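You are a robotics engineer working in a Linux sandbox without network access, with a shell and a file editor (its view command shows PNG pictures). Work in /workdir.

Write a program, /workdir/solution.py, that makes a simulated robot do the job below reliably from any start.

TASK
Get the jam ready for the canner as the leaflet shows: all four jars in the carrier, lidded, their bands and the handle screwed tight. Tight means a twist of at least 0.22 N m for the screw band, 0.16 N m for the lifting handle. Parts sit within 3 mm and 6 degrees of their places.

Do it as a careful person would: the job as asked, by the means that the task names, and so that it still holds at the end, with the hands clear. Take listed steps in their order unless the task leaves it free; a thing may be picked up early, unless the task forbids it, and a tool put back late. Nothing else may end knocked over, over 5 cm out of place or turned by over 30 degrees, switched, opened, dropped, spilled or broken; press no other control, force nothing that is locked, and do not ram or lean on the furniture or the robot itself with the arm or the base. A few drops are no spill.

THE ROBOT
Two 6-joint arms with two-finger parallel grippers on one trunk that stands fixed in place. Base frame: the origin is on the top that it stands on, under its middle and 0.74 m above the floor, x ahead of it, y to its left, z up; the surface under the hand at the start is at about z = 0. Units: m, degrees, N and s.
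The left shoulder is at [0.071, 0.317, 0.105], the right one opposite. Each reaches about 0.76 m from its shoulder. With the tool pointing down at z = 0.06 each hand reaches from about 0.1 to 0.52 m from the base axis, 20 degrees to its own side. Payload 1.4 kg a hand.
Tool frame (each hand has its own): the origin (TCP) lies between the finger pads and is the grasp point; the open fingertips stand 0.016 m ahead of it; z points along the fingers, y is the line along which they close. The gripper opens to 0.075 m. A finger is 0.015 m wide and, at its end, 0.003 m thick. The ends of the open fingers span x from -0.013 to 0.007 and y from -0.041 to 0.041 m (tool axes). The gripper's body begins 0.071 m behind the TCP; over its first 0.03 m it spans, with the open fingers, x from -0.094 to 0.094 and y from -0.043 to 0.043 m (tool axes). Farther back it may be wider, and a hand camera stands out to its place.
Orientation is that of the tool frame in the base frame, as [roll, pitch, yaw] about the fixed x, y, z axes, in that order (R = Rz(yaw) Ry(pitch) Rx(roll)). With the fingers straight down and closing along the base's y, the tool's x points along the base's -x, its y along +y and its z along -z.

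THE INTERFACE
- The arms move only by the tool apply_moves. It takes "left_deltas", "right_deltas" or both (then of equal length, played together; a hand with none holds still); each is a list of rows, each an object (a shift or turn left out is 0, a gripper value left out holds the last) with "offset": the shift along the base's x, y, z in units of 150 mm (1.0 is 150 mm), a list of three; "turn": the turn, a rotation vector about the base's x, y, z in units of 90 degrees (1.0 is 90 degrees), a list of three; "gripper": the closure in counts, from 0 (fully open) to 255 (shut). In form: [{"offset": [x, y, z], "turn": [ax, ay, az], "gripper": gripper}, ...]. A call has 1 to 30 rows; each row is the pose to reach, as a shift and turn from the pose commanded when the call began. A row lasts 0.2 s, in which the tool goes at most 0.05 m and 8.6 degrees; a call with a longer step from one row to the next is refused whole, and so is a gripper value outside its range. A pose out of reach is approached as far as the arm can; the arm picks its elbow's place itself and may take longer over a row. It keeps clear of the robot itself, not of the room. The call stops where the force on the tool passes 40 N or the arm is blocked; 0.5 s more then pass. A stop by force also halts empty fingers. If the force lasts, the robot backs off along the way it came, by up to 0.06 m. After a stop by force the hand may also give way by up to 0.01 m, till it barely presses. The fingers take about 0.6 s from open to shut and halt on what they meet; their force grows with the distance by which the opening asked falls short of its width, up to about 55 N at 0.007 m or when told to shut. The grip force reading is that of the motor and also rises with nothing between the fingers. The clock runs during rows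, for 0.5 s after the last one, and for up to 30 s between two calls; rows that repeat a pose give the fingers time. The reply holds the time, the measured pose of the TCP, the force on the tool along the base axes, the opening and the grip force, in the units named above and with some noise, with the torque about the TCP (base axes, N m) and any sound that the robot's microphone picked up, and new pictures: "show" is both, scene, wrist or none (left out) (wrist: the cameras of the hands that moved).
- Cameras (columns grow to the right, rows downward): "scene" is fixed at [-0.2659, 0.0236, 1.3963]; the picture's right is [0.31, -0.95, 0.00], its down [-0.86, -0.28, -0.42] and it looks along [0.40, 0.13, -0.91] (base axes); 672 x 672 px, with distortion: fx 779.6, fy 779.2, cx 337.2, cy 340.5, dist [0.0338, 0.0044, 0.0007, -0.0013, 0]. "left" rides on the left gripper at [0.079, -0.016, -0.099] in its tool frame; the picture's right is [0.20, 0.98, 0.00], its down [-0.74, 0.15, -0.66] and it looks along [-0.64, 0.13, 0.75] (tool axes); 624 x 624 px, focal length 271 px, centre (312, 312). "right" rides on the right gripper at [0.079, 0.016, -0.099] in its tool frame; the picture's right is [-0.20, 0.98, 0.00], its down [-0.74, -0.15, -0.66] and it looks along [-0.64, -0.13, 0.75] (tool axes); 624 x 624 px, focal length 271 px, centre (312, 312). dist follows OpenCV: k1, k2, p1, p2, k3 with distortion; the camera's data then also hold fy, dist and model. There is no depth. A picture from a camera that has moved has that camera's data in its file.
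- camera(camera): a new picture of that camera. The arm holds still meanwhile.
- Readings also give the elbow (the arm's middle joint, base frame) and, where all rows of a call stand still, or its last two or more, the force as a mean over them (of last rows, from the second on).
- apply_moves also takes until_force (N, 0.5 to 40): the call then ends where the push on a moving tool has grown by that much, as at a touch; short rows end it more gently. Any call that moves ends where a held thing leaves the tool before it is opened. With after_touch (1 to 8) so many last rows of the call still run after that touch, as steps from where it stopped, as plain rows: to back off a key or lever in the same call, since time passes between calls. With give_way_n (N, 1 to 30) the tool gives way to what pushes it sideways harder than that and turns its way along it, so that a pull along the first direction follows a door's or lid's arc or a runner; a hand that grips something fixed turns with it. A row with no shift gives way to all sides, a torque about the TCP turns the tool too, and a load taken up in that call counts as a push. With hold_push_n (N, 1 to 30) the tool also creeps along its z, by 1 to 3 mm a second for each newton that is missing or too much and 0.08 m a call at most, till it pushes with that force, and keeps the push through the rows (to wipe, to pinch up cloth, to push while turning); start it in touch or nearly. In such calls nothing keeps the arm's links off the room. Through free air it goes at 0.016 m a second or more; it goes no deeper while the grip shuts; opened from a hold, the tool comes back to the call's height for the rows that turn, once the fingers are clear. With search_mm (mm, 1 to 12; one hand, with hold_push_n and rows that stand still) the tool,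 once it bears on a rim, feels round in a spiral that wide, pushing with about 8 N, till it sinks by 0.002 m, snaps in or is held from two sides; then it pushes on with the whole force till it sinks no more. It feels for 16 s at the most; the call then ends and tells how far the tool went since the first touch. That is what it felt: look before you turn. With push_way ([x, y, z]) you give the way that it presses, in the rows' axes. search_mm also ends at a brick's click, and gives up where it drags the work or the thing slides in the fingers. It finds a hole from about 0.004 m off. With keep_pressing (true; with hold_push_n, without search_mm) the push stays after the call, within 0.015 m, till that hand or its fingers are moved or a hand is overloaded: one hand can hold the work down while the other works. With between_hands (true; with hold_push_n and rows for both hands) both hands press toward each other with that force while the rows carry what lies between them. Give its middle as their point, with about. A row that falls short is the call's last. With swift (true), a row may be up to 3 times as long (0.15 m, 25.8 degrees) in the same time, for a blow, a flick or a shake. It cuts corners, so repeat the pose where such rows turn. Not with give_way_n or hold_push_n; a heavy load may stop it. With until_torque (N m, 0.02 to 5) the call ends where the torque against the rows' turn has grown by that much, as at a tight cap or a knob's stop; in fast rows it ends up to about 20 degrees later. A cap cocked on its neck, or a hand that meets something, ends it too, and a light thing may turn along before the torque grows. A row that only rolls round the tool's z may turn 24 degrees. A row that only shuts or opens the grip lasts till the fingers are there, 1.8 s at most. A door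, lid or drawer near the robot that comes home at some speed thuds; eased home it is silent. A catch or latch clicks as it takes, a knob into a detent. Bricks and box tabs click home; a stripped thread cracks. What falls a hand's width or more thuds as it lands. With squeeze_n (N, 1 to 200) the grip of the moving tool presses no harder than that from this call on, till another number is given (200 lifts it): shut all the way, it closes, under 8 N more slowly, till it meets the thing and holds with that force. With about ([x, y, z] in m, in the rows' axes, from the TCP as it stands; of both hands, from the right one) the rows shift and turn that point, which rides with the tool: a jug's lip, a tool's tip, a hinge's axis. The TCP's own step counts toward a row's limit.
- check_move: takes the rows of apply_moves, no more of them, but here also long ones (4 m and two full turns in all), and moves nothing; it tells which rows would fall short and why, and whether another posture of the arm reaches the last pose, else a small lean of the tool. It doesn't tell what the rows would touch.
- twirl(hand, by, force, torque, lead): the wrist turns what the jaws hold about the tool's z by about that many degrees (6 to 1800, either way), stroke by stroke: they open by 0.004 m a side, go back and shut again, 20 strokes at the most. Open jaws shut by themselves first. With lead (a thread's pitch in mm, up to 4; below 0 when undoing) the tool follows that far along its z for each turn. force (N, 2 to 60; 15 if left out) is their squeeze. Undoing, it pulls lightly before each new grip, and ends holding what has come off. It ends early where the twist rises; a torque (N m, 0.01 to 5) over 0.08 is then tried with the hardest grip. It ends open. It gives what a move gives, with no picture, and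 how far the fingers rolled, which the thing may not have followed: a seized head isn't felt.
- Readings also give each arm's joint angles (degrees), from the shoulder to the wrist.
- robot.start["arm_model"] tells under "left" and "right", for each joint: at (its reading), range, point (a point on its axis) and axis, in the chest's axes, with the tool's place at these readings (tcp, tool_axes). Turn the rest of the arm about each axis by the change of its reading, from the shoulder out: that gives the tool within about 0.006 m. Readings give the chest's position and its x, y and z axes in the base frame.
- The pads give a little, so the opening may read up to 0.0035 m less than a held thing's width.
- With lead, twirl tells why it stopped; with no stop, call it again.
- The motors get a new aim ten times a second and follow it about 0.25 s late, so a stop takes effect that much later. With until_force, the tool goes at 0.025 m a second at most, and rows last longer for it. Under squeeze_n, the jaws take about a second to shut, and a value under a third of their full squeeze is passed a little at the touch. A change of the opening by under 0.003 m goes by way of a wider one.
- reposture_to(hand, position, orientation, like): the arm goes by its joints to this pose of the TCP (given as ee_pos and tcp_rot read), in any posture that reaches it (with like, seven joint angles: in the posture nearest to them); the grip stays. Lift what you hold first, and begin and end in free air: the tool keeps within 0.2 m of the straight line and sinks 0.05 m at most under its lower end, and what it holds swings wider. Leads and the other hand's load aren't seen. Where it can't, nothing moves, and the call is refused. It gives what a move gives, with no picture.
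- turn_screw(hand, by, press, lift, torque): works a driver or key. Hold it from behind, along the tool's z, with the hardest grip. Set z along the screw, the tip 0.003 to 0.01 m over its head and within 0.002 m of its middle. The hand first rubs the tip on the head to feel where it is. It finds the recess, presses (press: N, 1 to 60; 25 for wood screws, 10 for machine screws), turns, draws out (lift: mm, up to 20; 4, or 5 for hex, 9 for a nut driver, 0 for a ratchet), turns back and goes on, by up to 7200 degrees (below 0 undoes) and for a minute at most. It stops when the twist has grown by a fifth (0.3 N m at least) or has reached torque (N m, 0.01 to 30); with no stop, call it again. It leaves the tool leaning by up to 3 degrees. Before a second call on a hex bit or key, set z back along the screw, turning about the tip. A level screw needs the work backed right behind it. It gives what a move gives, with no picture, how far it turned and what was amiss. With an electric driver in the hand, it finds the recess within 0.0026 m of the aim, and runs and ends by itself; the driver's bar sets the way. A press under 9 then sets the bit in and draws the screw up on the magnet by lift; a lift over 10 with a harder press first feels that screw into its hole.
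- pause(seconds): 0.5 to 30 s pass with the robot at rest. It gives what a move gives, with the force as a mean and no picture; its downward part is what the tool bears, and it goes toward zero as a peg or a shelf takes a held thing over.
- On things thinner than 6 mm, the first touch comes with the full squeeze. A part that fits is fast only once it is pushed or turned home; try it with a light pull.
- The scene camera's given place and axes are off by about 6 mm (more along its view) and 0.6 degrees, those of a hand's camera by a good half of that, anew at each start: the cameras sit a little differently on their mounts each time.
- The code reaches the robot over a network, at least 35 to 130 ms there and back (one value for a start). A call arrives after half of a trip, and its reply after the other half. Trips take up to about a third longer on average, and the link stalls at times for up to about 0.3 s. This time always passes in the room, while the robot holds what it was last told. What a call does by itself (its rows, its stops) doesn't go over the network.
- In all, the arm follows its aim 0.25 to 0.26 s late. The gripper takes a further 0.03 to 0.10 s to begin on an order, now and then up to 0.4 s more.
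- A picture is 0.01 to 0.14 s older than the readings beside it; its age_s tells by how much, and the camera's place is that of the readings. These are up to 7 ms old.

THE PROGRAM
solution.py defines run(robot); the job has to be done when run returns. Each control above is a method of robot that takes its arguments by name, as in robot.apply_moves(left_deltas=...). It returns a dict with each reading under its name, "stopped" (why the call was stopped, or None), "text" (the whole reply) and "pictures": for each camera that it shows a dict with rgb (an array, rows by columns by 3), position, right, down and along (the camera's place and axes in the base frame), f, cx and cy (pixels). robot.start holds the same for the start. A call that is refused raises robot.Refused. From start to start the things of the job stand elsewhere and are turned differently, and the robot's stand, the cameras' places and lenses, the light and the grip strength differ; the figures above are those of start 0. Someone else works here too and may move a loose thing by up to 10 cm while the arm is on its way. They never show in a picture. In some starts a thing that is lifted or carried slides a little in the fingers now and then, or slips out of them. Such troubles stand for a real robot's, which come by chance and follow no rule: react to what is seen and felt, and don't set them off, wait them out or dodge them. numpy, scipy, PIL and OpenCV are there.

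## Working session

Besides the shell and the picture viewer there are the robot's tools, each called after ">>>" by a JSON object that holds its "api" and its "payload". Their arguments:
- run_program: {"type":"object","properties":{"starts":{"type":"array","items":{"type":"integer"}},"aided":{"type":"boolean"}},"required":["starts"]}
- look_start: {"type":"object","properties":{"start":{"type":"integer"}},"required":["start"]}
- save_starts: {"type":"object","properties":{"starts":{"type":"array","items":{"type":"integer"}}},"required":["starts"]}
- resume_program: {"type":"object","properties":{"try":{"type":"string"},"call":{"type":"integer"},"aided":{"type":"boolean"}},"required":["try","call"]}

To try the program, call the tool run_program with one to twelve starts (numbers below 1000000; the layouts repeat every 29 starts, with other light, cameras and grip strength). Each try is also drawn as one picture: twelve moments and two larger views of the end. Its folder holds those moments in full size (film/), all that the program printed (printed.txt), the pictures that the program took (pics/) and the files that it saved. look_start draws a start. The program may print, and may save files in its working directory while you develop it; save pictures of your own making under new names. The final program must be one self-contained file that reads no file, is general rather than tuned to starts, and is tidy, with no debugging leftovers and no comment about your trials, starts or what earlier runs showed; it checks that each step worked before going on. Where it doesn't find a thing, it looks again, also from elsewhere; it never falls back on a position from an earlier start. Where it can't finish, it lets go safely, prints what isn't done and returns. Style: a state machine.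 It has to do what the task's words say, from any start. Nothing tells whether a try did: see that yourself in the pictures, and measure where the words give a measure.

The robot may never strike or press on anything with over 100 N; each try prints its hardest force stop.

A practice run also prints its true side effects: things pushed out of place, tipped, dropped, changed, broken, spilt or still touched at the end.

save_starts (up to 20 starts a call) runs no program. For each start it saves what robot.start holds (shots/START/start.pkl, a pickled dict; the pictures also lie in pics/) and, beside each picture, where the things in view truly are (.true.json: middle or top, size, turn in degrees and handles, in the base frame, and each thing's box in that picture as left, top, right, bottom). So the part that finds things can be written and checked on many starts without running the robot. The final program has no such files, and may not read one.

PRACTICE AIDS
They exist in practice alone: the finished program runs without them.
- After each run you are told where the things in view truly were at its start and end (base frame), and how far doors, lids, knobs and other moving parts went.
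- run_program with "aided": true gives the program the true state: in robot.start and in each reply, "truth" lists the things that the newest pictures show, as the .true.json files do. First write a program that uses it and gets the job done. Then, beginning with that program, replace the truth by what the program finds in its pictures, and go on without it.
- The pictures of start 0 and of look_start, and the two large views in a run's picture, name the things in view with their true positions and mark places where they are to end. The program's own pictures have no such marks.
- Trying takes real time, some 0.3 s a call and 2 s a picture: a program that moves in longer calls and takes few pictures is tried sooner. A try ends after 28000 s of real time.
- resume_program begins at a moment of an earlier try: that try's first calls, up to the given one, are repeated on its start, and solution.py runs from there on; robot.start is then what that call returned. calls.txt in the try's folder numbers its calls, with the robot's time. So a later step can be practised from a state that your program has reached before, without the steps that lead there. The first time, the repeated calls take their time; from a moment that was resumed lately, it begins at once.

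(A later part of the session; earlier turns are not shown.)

View /tmp/m0.png

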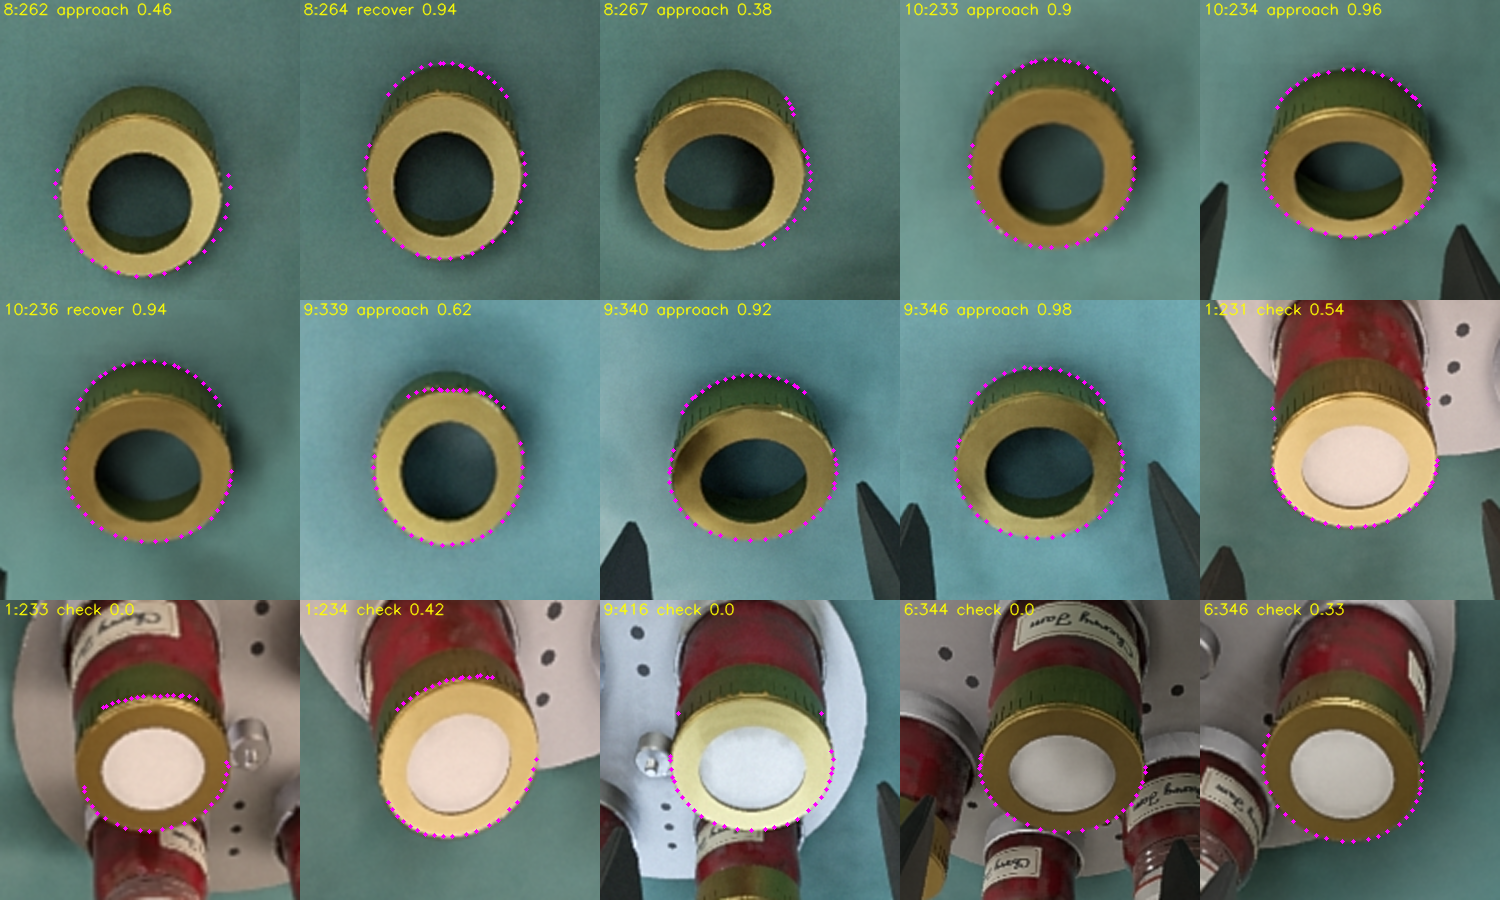

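```bash
cd /workdir/dev; wc -l s/*; cat build.sh; cat s/a_geom.py s/a2_kinds.py
```

```text
   57 s/a2_kinds.py
  138 s/a_geom.py
  174 s/b_arm.py
  199 s/c_view.py
  191 s/d_world.py
  280 s/e_plan.py
  347 s/f_job.py
 1386 total
#!/bin/bash
# build.sh            -> final file;  build.sh dev [extra.py] -> with the debugging tail
cd /workdir/dev
cat s/a_geom.py s/a2_kinds.py s/b_arm.py s/c_view.py s/d_world.py s/e_plan.py s/f_job.py > ../solution.py
if [ "$1" = dev ]; then
  echo "KEEP=True;YAWS=VERB=False;SNAP=STOP=HOOK=None;MORE=''" >> ../solution.py
  [ -n "$2" ] && cat "$2" >> ../solution.py
  cat dbg.py >> ../solution.py
fi
python -m py_compile ../solution.py && wc -l ../solution.py
"""Get the jam ready for the canner: jars into the carrier, lids on, bands and handle screwed tight.

The hand cameras find the parts and, on the carrier's pattern of dots, the errors of the arms.
A state machine then fetches one part after another, places it, screws it on and checks it.
Lengths are in metres, angles in radians, forces in newtons.
"""
from collections import Counter
from dataclasses import dataclass, field, replace
from itertools import product

import cv2
import numpy as np
from scipy.spatial.transform import Rotation

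rad, deg, norm = np.radians, np.degrees, np.linalg.norm
UP = np.array([0.0, 0.0, 1.0])
DOWN = np.diag([-1.0, 1.0, -1.0])


# ---------------------------------------------------------------- geometry (single values or arrays of them)

def about(axis, angle):
    """The rotation about the base's x (0), y (1) or z (2)."""
    i, j = (axis + 1) % 3, (axis + 2) % 3
    matrix = np.zeros(np.shape(angle) + (3, 3))
    matrix[..., axis, axis] = 1
    matrix[..., i, i] = matrix[..., j, j] = np.cos(angle)
    matrix[..., j, i], matrix[..., i, j] = np.sin(angle), -np.sin(angle)
    return matrix


def rot(vector):
    return Rotation.from_rotvec(np.array(vector, float)).as_matrix()


def rotvec(matrix):
    return Rotation.from_matrix(matrix).as_rotvec()


def undo(matrix):
    return np.swapaxes(matrix, -1, -2)


def apply(matrix, vector):
    return (matrix @ np.asarray(vector)[..., None])[..., 0]


def vector(x, y, z):
    return np.stack(np.broadcast_arrays(x, y, z), -1).astype(float)


def at(point, z):
    return vector(point[..., 0], point[..., 1], z)


def polar(radius, angle, z=0.0):
    return vector(radius * np.cos(angle), radius * np.sin(angle), z)


def bearing(point):
    return np.arctan2(point[..., 1], point[..., 0])


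def span(point):
    return np.hypot(point[..., 0], point[..., 1])


def wrap(angle):
    return (angle + np.pi) % (2 * np.pi) - np.pi


def attitude(heading, lean):
    """Tool axes with a level line of closing, the fingers leaning toward the heading."""
    return about(2, heading) @ about(1, -np.asarray(lean)) @ DOWN


def heading_and_lean(axes):
    heading = bearing(axes[..., 1]) - np.pi / 2
    return heading, np.arctan2((axes[..., 2] * polar(1, heading)).sum(-1), -axes[..., 2, 2])


# ---------------------------------------------------------------- the arms' build

LOW, HIGH = rad([-148, -88, 2, -88, -88, -118]), rad([148, 118, 175, 88, 88, 118])
BACKLASH = rad([0.16, 0.05, 0.05, 0.05, 0.05, 0.05])
STIFFNESS = np.array([80.0, 80.0, 80.0, 10.0, 10.0, 10.0])
WRIST = np.array([0.044, 0.0, 0.1663])
FULL_OPENING = 0.075


def chain(base, q):
    """Shoulder, elbow, forearm's end, wrist and TCP, and the tool's axes, for joint angles q."""
    axes = about(2, q[..., 0])
    shoulder = base + axes @ [0.02, 0, 0.105]
    axes = axes @ about(1, q[..., 1])
    elbow = shoulder + axes[..., 2] * 0.264
    axes = axes @ about(1, q[..., 2] - np.pi / 2)
    forearm = elbow + axes @ [0.245, 0, 0.06]
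    axes = axes @ about(1, q[..., 3] - np.pi / 2)
    wrist = forearm - axes[..., 2] * 0.074
    axes = axes @ about(0, q[..., 4]) @ about(2, q[..., 5]) @ DOWN
    return (shoulder, elbow, forearm, wrist, wrist + axes @ WRIST), axes


def forward(base, q):
    points, axes = chain(base, q)
    return points[-1], axes


def inverse(base, position, axes):
    """Joint angles for a tool pose; not a number where it is too far."""
    wrist = position - axes @ WRIST - base
    swing = bearing(wrist)
    local = about(2, -swing) @ axes @ DOWN
    pitch = np.arctan2(local[..., 0, 2], local[..., 2, 2])
    out, up = span(wrist) - 0.02 + 0.074 * np.sin(pitch), wrist[..., 2] - 0.105 + 0.074 * np.cos(pitch)
    upper, lower = 0.264, np.hypot(0.245, 0.06)
    cosine = (out ** 2 + up ** 2 - upper ** 2 - lower ** 2) / (2 * upper * lower)
    bend = np.arccos(np.where(abs(cosine) > 1, np.nan, cosine))
    shoulder = np.arctan2(out, up) - np.arctan2(lower * np.sin(bend), upper + lower * np.cos(bend))
    elbow = bend + np.arctan2(0.06, 0.245)
    return np.stack([swing, shoulder, elbow, np.pi + pitch - shoulder - elbow,
                     np.arcsin(np.clip(-local[..., 1, 2], -1, 1)), np.arctan2(local[..., 1, 0], local[..., 1, 1])], -1)


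def friction_lag(base, q, way):
    """How far each joint trails an aim that goes that way; the shoulder lifts the harder the farther the arm is out."""
    _, elbow, _, wrist, _ = chain(base, q)[0]
    lifting = max(0.75 + 3.5 * (span(wrist - base) + span(elbow - base) / 2 - 0.3), 0.4)
    return rad([0.27, lifting if way[1] < 0 else 0.66, 0.7, 0.65, 0.63, 0.63])


def margin(q):
    """Degrees left to the nearest joint limit or to a stretched elbow."""
    left = np.minimum(np.minimum(q - LOW, HIGH - q).min(-1), (q[..., 2] - rad(22)) / 2)
    return np.nan_to_num(deg(left), nan=-99.0)


# ---------------------------------------------------------------- the things of the job

@dataclass(frozen=True)
class Thread:
    """How a part is screwed on. Twists are as read, with about 0.05 N m of the wrist's friction in them."""
    pitch: float
    free_run: float     # the turn that ends shortly before it seats
    press: float        # while it runs freely ...
    firm_press: float   # ... and for the last twist, when that keeps what is below from turning along
    side: float         # the share of the firm press that is added as a push against the pocket's wall
    tight: float


@dataclass(frozen=True)
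class Kind:
    """A round thing. Heights count from its foot."""
    name: str
    rings: tuple            # (radius, height) of the circles that make its outline
    colour: str
    contrast: tuple         # weights of red, green and blue that set it off from what lies behind it
    backdrop: tuple = ("table",)
    cover: float = 0        # the least share of its top that shows its colour
    grip_height: float = 0  # where the pads take it ...
    pad: float = 0          # ... and with which part, counted from the TCP toward the fingertips
    squeeze: float = 0
    weight: float = 0
    entry: float = 0        # the height of its foot on the carrier where it begins to engage ...
    rest: float = 0         # ... where it comes to rest ...
    home: float = 0         # ... and where it is at the end
    thread: Thread = None

    @property
    def radius(self):
        return max(radius for radius, _ in self.rings)

    @property
    def height(self):
        return max(height for _, height in self.rings)


CARRIER = Kind("carrier", ((0.1045, 0.0017), (0.1045, 0.0037)), "grey", (1, -0.5, -0.5))
JAR = Kind("jar", ((0.0258, 0.002), (0.0267, 0.050), (0.0225, 0.070)), "red", (1, -1, 0), ("table", "wood"),
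           cover=0.35, grip_height=0.044, pad=0.004, squeeze=30, weight=1.5, entry=0.022, rest=0.005, home=0.005)
LID = Kind("lid", ((0.022, 0.0078), (0.022, 0.0142)), "white", (0.5, 0.2, 0),
           cover=0.65, grip_height=0.012, pad=0.0125, squeeze=15, entry=0.075, rest=0.0695, home=0.0695)
BAND = Kind("band", ((0.0255, 0.0), (0.0258, 0.0195), (0.0245, 0.021)), "gold", (0.5, 0.5, -1),
            cover=0.25, grip_height=0.013, pad=0.008, squeeze=20, entry=0.0845, rest=0.0705, home=0.065,
            thread=Thread(0.004, rad(410), press=20, firm_press=34, side=0.31, tight=0.29))
HANDLE = Kind("handle", ((0.016, 0.1075), (0.016, 0.1205), (0.013, 0.124)), "black", (0, -0.6, 0), ("table", "wood", "red"),
              cover=0.4, grip_height=0.113, pad=0.004, squeeze=30, entry=0.026, rest=0.022, home=0.018,
              thread=Thread(0.001, rad(1300), press=10, firm_press=14, side=0, tight=0.24))
PARTS = (JAR, LID, BAND, HANDLE)
POCKET_CIRCLE, POCKET_TOP = 0.066, 0.022
DOTS = np.array([polar(radius, k * np.pi / 2, 0.005) for k in range(4) for radius in (0.040, 0.056, 0.072)])
LEAFLET_WIDTH, LEAFLET_HEIGHT, LEAFLET_LEAN = 0.42, 0.27, rad(22)
```

```bash
cd /workdir/dev; cat s/b_arm.py
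```

```text
class Trouble(Exception):
    """A step didn't work."""


class Belief:
    """An extended Kalman filter over the arms' errors and the places of things."""

    def __init__(self):
        self.x, self.cov = np.zeros(0), np.zeros((0, 0))

    def add(self, values, sigmas):
        index = np.arange(len(self.x), len(self.x) + len(values))
        self.x = np.r_[self.x, values]
        self.cov = np.pad(self.cov, (0, len(values)))
        self.reset(index, values, sigmas)
        return index

    def reset(self, index, values, sigmas):
        self.x[index] = values
        self.cov[index, :] = self.cov[:, index] = 0
        self.loosen(index, sigmas)

    def loosen(self, index, sigmas):
        self.cov[index, index] += np.square(sigmas)

    def update(self, index, residual, gate=np.inf):
        """Fit residual(states), scaled to unit noise, unless that takes a step of over `gate` sigmas."""
        x, probes = self.x, np.vstack([np.zeros(len(self.x)), 1e-6 * np.eye(len(self.x))[index]])
        for _ in range(4):
            r = residual(x + probes)
            jac = (r[1:] - r[0]).T / 1e-6
            cross = self.cov[:, index] @ jac.T
            weight = np.linalg.inv(jac @ cross[index] + np.eye(len(jac)))
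            pull = weight @ (jac @ (x - self.x)[index] - r[0])
            x = self.x + cross @ pull
        if not pull @ jac @ (x - self.x)[index] <= gate ** 2:
            return False
        cov = self.cov - cross @ weight @ cross.T
        self.x, self.cov = x, (cov + cov.T) / 2
        return True


class Arm:
    """One arm: where it truly is, given its readings and their estimated errors, and how to move it."""

    def __init__(self, robot, name, belief):
        self.robot, self.name, self.belief = robot, name, belief
        self.side = 1 if name == "left" else -1
        self.base = np.array([0.06, 0.3 * self.side, 0.0])
        self.home = inverse(self.base, np.array([0.398, 0.295 * self.side, 0.12]), DOWN)
        self.q, self.slack, self.wrench = None, np.zeros(6), np.zeros(6)
        self.read(robot.start)
        self.aim, self.table_colour = self.q, np.float32([100, 139, 134])
        position, axes = forward(self.base, self.q)
        picture = robot.start["pictures"][name]
        self.mount = (axes.T @ (picture["position"] - position),
                      axes.T @ np.array([picture["right"], picture["down"], picture["along"]]).T)
        # Joint offsets, a shift of the whole arm, and the camera's shift and turn on its mount.
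        self.errors = belief.add(np.zeros(15), np.r_[rad([0.6, 0.6, 0.8, 2.5, 2.5, 4]), [0.003] * 6, rad([0.35] * 3)])
        # What these leave unexplained in the newest picture: a shift and a turn of the hand.
        self.jitter = belief.add(np.zeros(6), np.zeros(6))

    def read(self, reply):
        self.reading = {"position": reply[self.name + "_ee_pos"], "orientation": reply[self.name + "_tcp_rot"],
                        "like": reply[self.name + "_joint angles"]}
        axes = Rotation.from_euler("xyz", self.reading["orientation"], degrees=True).as_matrix()
        q = inverse(self.base, np.array(self.reading["position"]), axes)
        if self.q is not None:
            self.slack = np.clip(self.slack - (q - self.q) / 2, -BACKLASH, BACKLASH)
        self.q = q
        self.width = reply[self.name + "_grip_width"]
        self.force, self.moment = np.array(reply[self.name + "_ft_force"]), np.array(reply[self.name + "_moment"])
        return reply

    def shift(self, errors):
        return errors[..., 6:9] + forward(self.base, self.home)[0] - forward(self.base, self.home + errors[..., :6])[0]

    def pose(self, q=None, x=None):
        errors = (self.belief.x if x is None else x)[..., self.errors]
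        position, axes = forward(self.base, (self.q + self.slack if q is None else q) + errors[..., :6])
        return position + self.shift(errors), axes

    def joints(self, position, axes):
        errors = self.belief.x[self.errors]
        return inverse(self.base, position - self.shift(errors), axes) - errors[:6]

    def jacobian(self, q):
        position, axes = self.pose(q[..., None, :] + 1e-5 * np.vstack([np.zeros(6), np.eye(6)]))
        turns = (axes @ undo(axes[..., :1, :, :]))[..., [2, 0, 1], [1, 2, 0]]
        return undo(np.concatenate([position - position[..., :1, :], turns], -1)[..., 1:, :]) / 1e-5

    def strain(self, q, wrench):
        """How far beyond q the soft joints must aim for the tool to exert that force and torque."""
        return apply(undo(self.jacobian(q)), wrench) / STIFFNESS if wrench.any() else np.zeros(6)

    def neutral(self):
        """The aim that keeps up the wrench and urges no joint on."""
        return self.q + self.strain(self.q, self.wrench)

    def play(self, aims, show="none", gripper=None, **options):
        """Send joint aims as rows of tool poses."""
        aims = np.clip(aims, LOW, HIGH)
        for first in range(0, len(aims), 22):
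            part, (start, axes) = aims[first:first + 22], forward(self.base, self.aim)
            rows = [{"offset": ((p - start) / 0.15).tolist(), "turn": (rotvec(turn @ axes.T) / rad(90)).tolist()}
                    for p, turn in zip(*forward(self.base, part))]
            if gripper is not None:
                rows[-1]["gripper"] = gripper
            reply = self.read(self.robot.apply_moves(**{self.name + "_deltas": rows}, **options,
                                                     show=show if first + 22 >= len(aims) else "none"))
            self.aim = part[-1]
            if reply["stopped"] or "out of reach" in reply["text"]:
                self.relax()
                raise Trouble(f"the {self.name} arm was stopped: {reply['stopped'] or 'out of reach'}")
        return reply

    def relax(self):
        """Make the pose that the arm is in its aim."""
        self.aim, self.wrench = self.q, np.zeros(6)
        self.read(self.robot.reposture_to(hand=self.name, **self.reading))

    def follow(self, path, wrench=None, hold=2, **options):
        """Go along joint angles, leading each joint by its friction and blending over to a new wrench."""
        if margin(path).min() < -1:
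            raise Trouble(f"out of the {self.name} arm's reach")
        wrench = self.wrench if wrench is None else np.asarray(wrench, float)
        lead = self.aim - self.neutral()
        way = np.clip(lead / friction_lag(self.base, self.q, lead), -1, 1)
        aims, last = [self.aim], self.q + self.slack
        for q, part in zip(path, np.arange(1, len(path) + 1) / len(path)):
            moved = abs(q - last) > rad(0.12)
            way, last = np.where(moved, np.sign(q - last), way), np.where(moved, q, last)
            aim = q + self.strain(q, self.wrench + part * (wrench - self.wrench))
            aim += way * (friction_lag(self.base, q, way) + BACKLASH)
            positions, axes = forward(self.base, np.array([aims[-1], aim]))
            count = int(max(norm(positions[1] - positions[0]) / 0.045, norm(rotvec(axes[1] @ axes[0].T)) / rad(7.8))) + 1
            aims.extend(np.linspace(aims[-1], aim, count + 1)[1:])
        self.wrench = wrench
        return self.play(aims[1:] + aims[-1:] * hold, **options)

    def line(self, position, axes, step=0.015, rows=1, **options):
        start, turn = self.pose()
        twist = rotvec(axes @ turn.T)
        count = max(int(max(norm(position - start) / step, norm(twist) / rad(6))) + 1, rows)
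        parts = np.arange(1, count + 1)[:, None] / count
        return self.follow(self.joints(start + parts * (position - start), rot(parts * twist) @ turn), **options)

    def settle(self, position, axes, within):
        """Nudge as few joints as will do till the tool is at this pose; sticking ones get a harder nudge."""
        extra = rad([0.19, 0.2, 0.1, 0.05, 0.02, 0.02])
        scale = 1 / np.r_[within, rad([1.0, 1.0, 4.0])]
        for _ in range(6):
            now, turn = self.pose()
            error = np.r_[position - now, rotvec(axes @ turn.T)] * scale
            if (abs(error) < [1, 1, 1, 1.5, 1.5, 1.5]).all():
                return
            before, jac = self.q, self.jacobian(self.q) * scale[:, None]
            scatter = ((jac * rad([0.15, 0.3, 0.35, 0.2, 0.13, 0.15])) ** 2).sum(0)
            choices = np.array(list(product((False, True), repeat=6))[1:])
            steps = np.linalg.pinv(jac * choices[:, None]) @ error
            best = (((steps @ jac.T - error) ** 2).sum(1) + choices @ scatter).argmin()
            chosen, step = choices[best], steps[best] * choices[best]
            goal = self.neutral() + chosen * self.slack + step
            nudge = goal + np.sign(step) * (friction_lag(self.base, self.q, step) + extra)
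            self.play([self.aim + part * (nudge - self.aim) for part in (0.5, 0.8, 1, 1, 1, 1)] + [goal])
            extra = extra + rad(0.2) * (abs(self.q - before) < 0.3 * abs(step))

    def open(self, width=FULL_OPENING):
        self.play([self.aim], gripper=round(255 * (1 - width / FULL_OPENING)))

    def shut(self, squeeze):
        self.play([self.neutral()] * 2, gripper=255, squeeze_n=squeeze)
```

```bash
cd /workdir/dev; cat s/c_view.py s/d_world.py
```

```text
# ---------------------------------------------------------------- seeing

CELL = 0.004
GRID = vector(*np.meshgrid(np.arange(-0.04, 0.8, CELL), np.arange(-0.9, 0.9, CELL), indexing="ij"), 0)
SIDES = polar(1, np.arange(48) * np.pi / 24)[:, :2]
EDGE_SPREAD = 0.35


def finger_corners(width, side):
    """The corners of one finger, in tool axes."""
    return np.array([[x, side * (width / 2 + y), z] for x, z, thickness in
                     ((0.007, 0.016, 0.004), (-0.009, 0.016, 0.004), (0.008, -0.071, 0.025), (-0.094, -0.071, 0.012))
                     for y in (0, thickness)])


def smooth(cells, size):
    return cv2.GaussianBlur(cells, (0, 0), size / CELL)


@dataclass
class Marks:
    """Points of a thing, and for each a line in the picture on which it was seen."""
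    points: np.ndarray
    normals: np.ndarray
    offsets: np.ndarray
    noise: float
    on_outline: bool


class View:
    """One picture of a hand camera, with its colours taken against that of the table."""

    def __init__(self, arm, picture):
        self.arm, self.q = arm, arm.q + arm.slack
        arm.belief.reset(arm.jitter, np.zeros(6), [0.0004] * 3 + [0.0015] * 3)
        self.focal, self.centre = picture["f"], np.array([picture["cx"], picture["cy"]]) - 0.5
        rgb = cv2.GaussianBlur(picture["rgb"].astype(np.float32), (0, 0), 0.7) + 4
        red, green, blue = rgb[::4, ::4].reshape(-1, 3).T
        teal = (green > 1.2 * red) & (blue > 1.15 * red) & (green > 60)
        if teal.mean() > 0.03:
            arm.table_colour = np.array([np.median(channel[teal]) for channel in (red, green, blue)], np.float32)
        self.rgb = rgb / arm.table_colour * np.float32([0.72, 1, 0.98])
        self.clear = self.past_the_hand()
        red, bright, blue = np.moveaxis(np.log(rgb / arm.table_colour), -1, 0)
        red, blue = red - bright, blue - bright
        grey = (red > 0.2) & (red < 0.47) & (abs(blue) < 0.17)
        colours = {"table": (red < 0.19) & (abs(blue) < 0.1) & (bright > -0.9), "red": (red > 0.47) & (blue > -0.22),
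                   "gold": (red < 0.55) & (blue < -0.15), "wood": (red > 0.5) & (blue < -0.22),
                   "grey": grey & (bright > -0.6), "white": grey & (bright > 0.1),
                   "black": (red > 0.08) & (red < 0.5) & (abs(blue) < 0.2) & (bright < -0.3)}
        self.colours = {name: np.float32(mask) * self.clear for name, mask in colours.items()}

    def past_the_hand(self):
        """The pixels that the hand doesn't hide."""
        clear = np.zeros(self.rgb.shape[:2], np.uint8)
        body = self.project(np.array([[0.008, 0.0, -0.064]]), self.arm.mount)[0, 1]
        clear[2:int(body), 2:-2] = 1
        for side in (1, -1):
            hull = cv2.convexHull(np.int32(self.project(finger_corners(self.arm.width, side), self.arm.mount)))
            cv2.fillConvexPoly(clear, hull, 0)
            cv2.polylines(clear, [hull], True, 0, 12)
        return np.float32(clear)

    def tool(self, x):
        position, axes = self.arm.pose(self.q, x)
        return position + x[..., self.arm.jitter[:3]], rot(x[..., self.arm.jitter[3:]]) @ axes

    def camera(self, x=None):
        x = self.arm.belief.x if x is None else x
        (position, axes), errors, (offset, turn) = self.tool(x), x[..., self.arm.errors], self.arm.mount
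        return position + apply(axes, offset + errors[..., 9:12]), axes @ rot(errors[..., 12:15]) @ turn

    def project(self, points, camera=None):
        origin, axes = camera or self.camera()
        local = (points - origin[..., None, :]) @ axes
        return local[..., :2] / np.maximum(local[..., 2:], 1e-3) * self.focal + self.centre

    @staticmethod
    def sample(image, pixels):
        return cv2.remap(image, np.float32(np.clip(pixels, -9, 9999)), None, cv2.INTER_LINEAR)

    def from_above(self, image, height):
        """An image laid out over GRID, as if all that it shows were at that height."""
        return self.sample(image, self.project(GRID + UP * height))

    def share(self, image, point, radius):
        """The mean of an image over a level disc."""
        disc = point + polar(radius * np.sqrt([[0.1], [0.3], [0.5], [0.7], [0.9]]), np.arange(12) * np.pi / 6)
        return self.sample(image, self.project(disc)).mean()

    def hints(self, kind):
        """Places on the table where the picture has a patch of this kind's colour and size."""
        mask = np.uint8(self.colours[kind.colour])
        cv2.drawContours(mask, cv2.findContours(mask, cv2.RETR_EXTERNAL, cv2.CHAIN_APPROX_SIMPLE)[0], -1, 1, cv2.FILLED)
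        cells = np.mean([self.from_above(np.float32(mask), height) for _, height in kind.rings], 0)
        middle = smooth(cells, 0.55 * kind.radius)
        score = middle - smooth(cells, 1.3 * kind.radius)
        peaks = (score == cv2.dilate(score, np.ones((9, 9)))) & (middle > 0.3) & (score > 0.1)
        return GRID[peaks][np.argsort(-score[peaks])]

    def trace(self, kind, foot, axes=np.eye(3), reach=0.3):
        """Follow the outline of a thing that is about there.

        Gives its marks and the share of the whole outline that was seen against its backdrop, or None.
        """
        rings = np.vstack([polar(radius, np.arange(96) * np.pi / 48, height) for radius, height in kind.rings])
        pixels = self.project(foot + rings @ axes.T)
        outermost = (pixels @ SIDES.T).argmax(0)
        points, pixels = rings[outermost], pixels[outermost]
        size = np.ptp(pixels, axis=0).min() / 2
        if not 5 < size < 260:
            return None
        channel = self.rgb @ np.float32(kind.contrast)
        shape = np.c_[SIDES, np.ones(len(SIDES))]
        for steps in (int(np.clip(reach * size, 4, 14)), 3):
            along = np.arange(-2 * steps - 4, 2 * steps + 5)
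            rays = pixels[:, None] + along[:, None] * SIDES[:, None]
            values = self.sample(channel, rays)
            drop = (np.roll(values, 1, 1) - np.roll(values, -1, 1)) * (self.sample(self.clear, rays) > 0.99)
            drop[:, [0, -1]] = 0
            moves = np.array(list(product(range(-steps, steps + 1), range(-steps, steps + 1),
                                          range(-steps // 2, steps // 2 + 1))))
            columns = np.int32(np.round(moves @ shape.T)) - along[0]
            move = moves[np.clip(drop, 0, 0.2)[np.arange(len(SIDES)), columns].sum(1).argmax()]
            ways = shape @ move
            pixels = pixels + move[:2] + move[2] * SIDES
        peak = np.where(abs(along - ways[:, None]) < 2.2, drop, -1).argmax(1).clip(1, len(along) - 2)
        before, top, after = (drop[np.arange(len(SIDES)), peak + k] for k in (-1, 0, 1))
        found = (top > 0.05) & (top >= np.maximum(before, after)) & (before != 0) & (after != 0)
        gaps = along[peak] + (after - before) / np.maximum(2 * (2 * top - before - after), 1e-6) - ways
        shape = np.c_[shape, SIDES[:, 0] * SIDES[:, 1], SIDES[:, 0] ** 2 - SIDES[:, 1] ** 2]
        for limit in (1.2, 0.8):
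            if found.sum() < 12:
                return None
            found &= abs(gaps - shape @ np.linalg.lstsq(shape[found], gaps[found], rcond=0.05)[0]) < limit
        pixels = pixels + gaps[:, None] * SIDES
        behind = sum(self.sample(self.colours[name], (pixels + 4 * SIDES)[None])[0] for name in kind.backdrop)
        return Marks(points[found], SIDES[found], (pixels * SIDES).sum(1)[found], 0.7, True), (found & (behind > 0.5)).mean()

    def collar(self, foot, axes):
        """The mark of the bright collar between socket and shaft, of a handle that is about there; or None."""
        facing = bearing(axes.T @ (self.camera()[0] - foot))
        shifts = np.array(list(product(np.arange(-16, 16.1, 0.5), repeat=2)))

        def steps(*sides):
            first, second = (self.sample(self.rgb[..., 0], self.project(foot + side.reshape(-1, 3) @ axes.T) + shifts[:, None])
                             for side in sides)
            return np.tanh(4 * np.log(first / second))

        arc, flanks = facing + rad(np.arange(-60, 61, 15)), facing + rad([[-90], [90]])
        rims = np.minimum(steps(polar(0.0063, arc, 0.022), polar(0.007, arc, 0.0195)).mean(1),
                          steps(polar(0.0047, arc, 0.0233), polar(0.0035, arc, 0.0255)).mean(1))
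        radii, heights = np.repeat([0.007, 0.004], 6), np.r_[np.linspace(0.008, 0.02, 6), np.linspace(0.03, 0.05, 6)]
        scores = rims + 2 * abs(steps(polar(radii - 0.0006, flanks, heights), polar(radii + 0.0006, flanks, heights))).mean(1)
        if rims[scores.argmax()] < 0.25:
            return None
        middle = np.array([[0, 0, 0.022]] * 2)
        return Marks(middle, np.eye(2), self.project(foot + middle @ axes.T)[0] + shifts[scores.argmax()], 0.6, False)

    def misses(self, marks, foot, axes, camera, spread):
        """How far the marks of a thing at this pose lie off their lines; its outline seems wider by `spread` pixels."""
        pixels = self.project(foot[..., None, :] + marks.points @ undo(axes), camera)
        return ((pixels * marks.normals).sum(-1) + spread * marks.on_outline - marks.offsets) / marks.noise

    def measure(self, kind, foot):
        """How far a thing is shifted and tilted from standing at that place, or None if it isn't seen."""
        traced = self.trace(kind, foot)
        if traced is None or len(traced[0].points) < 20:
            return None
        fit, camera, middle = Belief(), self.camera(), UP * kind.grip_height
        index = fit.add(np.zeros(7), np.r_[[0.005] * 3, rad([5, 5, 0]), EDGE_SPREAD])
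        fit.update(index, lambda x: self.misses(traced[0], foot + middle + x[:, :3] - rot(x[:, 3:6]) @ middle,
                                                rot(x[:, 3:6]), camera, x[:, 6:]))
        return fit.x[:3], norm(fit.x[3:5])

    def crooked(self, kind, foot):
        measured = self.measure(kind, foot)
        return measured is not None and (norm(measured[0]) > 0.004 or measured[1] > rad(6))

    def shows(self, kind, foot):
        """Whether the colour of this kind is where a thing standing there would have it."""
        return self.share(self.colours[kind.colour], foot + UP * kind.grip_height, kind.radius) > kind.cover

    def spots(self):
        """The middles of small dark spots."""
        grey = self.rgb.mean(2)
        dark = 1 - grey / cv2.morphologyEx(grey, cv2.MORPH_CLOSE, cv2.getStructuringElement(cv2.MORPH_ELLIPSE, (23, 23)))
        _, labels, stats, _ = cv2.connectedComponentsWithStats(np.uint8((dark > 0.3) * self.clear))
        middles = []
        for label, (x, y, width, height, area) in enumerate(stats):
            if 4 < area < 300 and area > 0.55 * width * height and max(width, height) < 2.5 * min(width, height):
                box = np.s_[y - 2:y + height + 2, x - 2:x + width + 2]
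                spot = np.uint8(labels[box] == label)
                weights = np.clip(dark[box] / (dark[box] * spot).max() - 0.2, 0, 0.6) * cv2.dilate(spot, np.ones((3, 3)))
                sums = cv2.moments(weights)
                middles.append((sums["m10"] / sums["m00"] + x - 2, sums["m01"] / sums["m00"] + y - 2))
        return np.array(middles).reshape(-1, 2)


# ---------------------------------------------------------------- what stands where

@dataclass(eq=False)
class Thing:
    """A loose part that stands at this level."""
    kind: Kind
    index: np.ndarray
    level: float = 0.0
    clearest: float = 0.0
    seen_in: View = None


class World:
    """The map of the table, kept up to date from the pictures."""

    def __init__(self, robot):
        self.belief = Belief()
        self.arms = [Arm(robot, name, self.belief) for name in ("left", "right")]
        self.carrier = self.belief.add(np.zeros(3), [1.0, 1.0, 1.0])   # x, y and turn
        self.grip = self.belief.add(np.zeros(6), np.zeros(6))          # the held part's place and turn in the hand
        self.spread = self.belief.add([0.0], [0.0])
        self.carrier_seen_in = self.dots_seen_in = self.held = self.leaflet = None
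        self.loose, self.seated = [], {kind: set() for kind in PARTS}
        self.bare, self.paper = np.zeros(GRID.shape[:2], bool), np.zeros(GRID.shape[:2], bool)

    def foot(self, thing):
        return at(self.belief.x[thing.index], thing.level)

    def centre(self):
        return at(self.belief.x[self.carrier], 0)

    def seat(self, kind, number):
        """The point on the table under a part's place on the carrier."""
        turn = self.belief.x[self.carrier[2]] + (2 * number + 1) * np.pi / 4
        return self.centre() + polar(0 if kind is HANDLE else POCKET_CIRCLE, turn)

    def empty_seats(self, kind):
        return [number for number in range(1 if kind is HANDLE else 4) if number not in self.seated[kind]]

    def missing(self):
        """How many parts are neither seated nor known on the table."""
        return sum(max(len(self.empty_seats(kind)) - len(self.parts(kind)), 0) for kind in PARTS)

    def parts(self, kind):
        return [thing for thing in self.loose if thing.kind is kind]

    def forget(self, thing):
        self.loose = [other for other in self.loose if other is not thing]

    def fit(self, view, marks, index, pose):
        """Take in the marks of a thing whose pose(states) rests on the states at index."""
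        self.belief.reset(self.spread, 0.0, EDGE_SPREAD)
        return self.belief.update(np.r_[view.arm.errors, view.arm.jitter, self.spread, index],
                                  lambda x: view.misses(marks, *pose(x), view.camera(x), x[:, self.spread]), gate=5)

    def fit_standing(self, view, marks, index):
        return self.fit(view, marks, index, lambda x: (at(x[:, index], 0), np.eye(3)))

    def find_carrier(self, view):
        """By its dots if they are about where they were; else by its outline first."""
        spots = view.spots()
        if self.dots_seen_in and self.fit_dots(view, self.match_dots(view, spots, np.zeros(1), 12)[0], 3):
            return
        known = [self.centre()] if self.carrier_seen_in else []
        traces = [(*traced, foot) for foot in known + list(view.hints(CARRIER)) if (traced := view.trace(CARRIER, foot))]
        if not traces:
            return
        marks, share, foot = max(traces, key=lambda trace: trace[1])
        if not (known and share > 0.25 and self.fit_standing(view, marks, self.carrier[:2])):
            if share < 0.5:
                return
            self.belief.reset(self.carrier, np.r_[foot[:2], self.belief.x[self.carrier[2]]], [0.05, 0.05, 1.0])
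            self.fit_standing(view, marks, self.carrier[:2])
            self.dots_seen_in = None
        self.carrier_seen_in = view
        marks, change = self.match_dots(view, spots, rad(np.arange(-45, 45, 0.5)), 3)
        if len(marks.points) >= 2 * 5:
            self.belief.reset(self.carrier[2:], self.belief.x[self.carrier[2]] + change, rad(30))
            self.fit_dots(view, marks, 5)

    def match_dots(self, view, spots, changes, reach):
        """Lay the pattern over the spots, turned by one of the changes and shifted by up to `reach` pixels."""
        pattern = self.centre() + DOTS @ undo(about(2, self.belief.x[self.carrier[2]] + changes))
        ways = np.vstack([spots, [-99, -99]]) - view.project(pattern)[:, :, None]
        trials = np.vstack([np.argwhere(norm(ways, axis=-1) < reach), [0, 0, -1]])
        gaps = norm(ways[trials[:, 0]] - ways[tuple(trials.T)][:, None, None], axis=-1)[..., :-1]
        best = np.clip(1 - gaps.min(-1, initial=9) / 4, 0, 1).sum(1).argmax()
        dots, matches = np.nonzero(gaps[best] < 3)
        return (Marks(np.repeat(DOTS[dots], 2, 0), np.tile(np.eye(2), (len(dots), 1)), spots[matches].ravel(), 0.3, False),
                changes[trials[best, 0]])

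    def fit_dots(self, view, marks, fewest):
        if len(marks.points) < 2 * fewest or not self.fit(
                view, marks, self.carrier, lambda x: (at(x[:, self.carrier], 0), about(2, x[:, self.carrier[2]]))):
            return False
        self.dots_seen_in = self.carrier_seen_in = view
        return True

    def find_parts(self, view, kind):
        known, taken = self.parts(kind), []
        places = [foot for foot in [*map(self.foot, known), *view.hints(kind)]
                  if norm(foot - view.camera()[0]) < 0.5 and span(foot - self.centre()) > CARRIER.radius
                  and min(span(foot), *(span(foot - arm.base) for arm in self.arms)) > 0.07]
        traces = [(*traced, foot) for foot in places if (traced := view.trace(kind, foot))]
        for marks, share, foot in sorted(traces, key=lambda trace: -trace[1]):
            if share < 0.42 or any(span(foot - other) < 0.055 for other in taken):
                continue
            taken.append(foot)
            marks.noise += 12 * (1 - share) ** 2
            thing = next((thing for thing in known if span(self.foot(thing) - foot) < 0.055), None)
            if thing is None or not self.fit_standing(view, marks, thing.index):
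                index = self.belief.add(foot[:2], [0.03, 0.03]) if share > (0.7 if thing else 0.55) else None
                if index is None or not self.fit_standing(view, marks, index):
                    continue
                if thing is None:
                    thing = Thing(kind, index)
                    self.loose.append(thing)
                thing.index = index
            thing.clearest, thing.seen_in = max(thing.clearest, share), view

    def map_table(self, view):
        """Note the parts in view, drop those whose place is seen empty, and note where the table is bare."""
        for kind in PARTS:
            self.find_parts(view, kind)
        origin, table = view.camera()[0], view.colours["table"]
        self.loose = [thing for thing in self.loose if thing.seen_in is view or norm(self.foot(thing) - origin) > 0.45
                      or view.share(table, self.foot(thing) + UP * thing.kind.grip_height, 0.7 * thing.kind.radius) < 0.8]
        near = norm(GRID - origin, axis=-1) < 0.55
        self.bare |= near & (view.from_above(table, 0) > 0.9)
        self.paper |= near & (view.from_above(view.colours["grey"], 0) > 0.9)

    def find_leaflet(self):
        """Fit the leaflet's lower edge: paper behind it, bare table before it and at both ends."""
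        signs = np.float32(self.paper & ~self.bare) - self.bare
        offsets = CELL * vector(*np.meshgrid(np.arange(-30, 31), np.arange(-66, 67), indexing="ij"), 0)
        best = 0.3
        for turn in rad(np.arange(-25, 26, 2.5)):
            depth, along, _ = np.moveaxis(offsets @ about(2, turn), -1, 0)
            strip = (abs(depth) < 0.025) & (abs(along) < LEAFLET_WIDTH / 2 + 0.04)
            pattern = np.float32(strip * np.where((depth > 0) & (abs(along) < LEAFLET_WIDTH / 2), 1, -1))
            score = cv2.filter2D(signs, -1, pattern, borderType=cv2.BORDER_CONSTANT) / strip.sum() * (GRID[..., 0] > 0.35)
            if score.max() > best:
                best, self.leaflet = score.max(), (GRID.reshape(-1, 3)[score.argmax()], turn)

    def take(self, arm, thing):
        """The arm's jaws have closed on this part."""
        position, axes = arm.pose()
        point = axes.T @ (self.foot(thing) + UP * thing.kind.grip_height - position) * [1, 0, 1]
        self.hold(thing.kind, point, heading_and_lean(axes)[1])
        self.forget(thing)

    def hold(self, kind, point, lean):
        """A part is upright between jaws of that lean, with its gripped middle at this point in tool axes."""
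        self.belief.reset(self.grip, np.r_[point, 0, lean, 0], np.r_[0.0012, 0.0003, 0.0012, rad([0.6, 0.6, 0])])
        self.held = kind

    def in_hand(self, x=None):
        """The held part's foot and axes in the tool's frame."""
        grip = (self.belief.x if x is None else x)[..., self.grip]
        axes = about(0, grip[..., 3]) @ DOWN @ about(1, grip[..., 4])
        return grip[..., :3] - axes[..., 2] * self.held.grip_height, axes

    def carried(self, position, axes, x=None):
        foot, turn = self.in_hand(x)
        return position + apply(axes, foot), axes @ turn

    def find_held(self, view):
        """See how the held part sits in the hand; if not as thought, it has slid."""
        def pose(x):
            return self.carried(*view.tool(x), x)

        for slide, reach in ((0.0004, 0.1), (0.005, 0.35)):
            self.belief.loosen(self.grip, [slide, 0, slide, 0, 15 * slide, 0])
            traced = view.trace(self.held, *pose(self.belief.x), reach)
            found = bool(traced) and len(traced[0].points) >= 12 and self.fit(view, traced[0], self.grip, pose)
            if self.held is HANDLE:
                collar = view.collar(*pose(self.belief.x))
                found = bool(collar) and self.fit(view, collar, self.grip, pose)
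            if found:
                return True
        return False

    def posts(self, but=None):
        """What stands about, save at one place, as upright cylinders: x, y, radius and height."""
        posts = [(*self.foot(thing)[:2], thing.kind.radius, thing.kind.height) for thing in self.loose]
        posts += [(*self.seat(kind, number)[:2], kind.radius, kind.home + kind.height)
                  for kind in PARTS for number in self.seated[kind]]
        posts = [post for post in posts if but is None or span(np.array(post[:2]) - but[:2]) > 0.01]
        return np.array(posts + [(0, 0, 0.065, 1), (*self.centre()[:2], CARRIER.radius, POCKET_TOP)])
```

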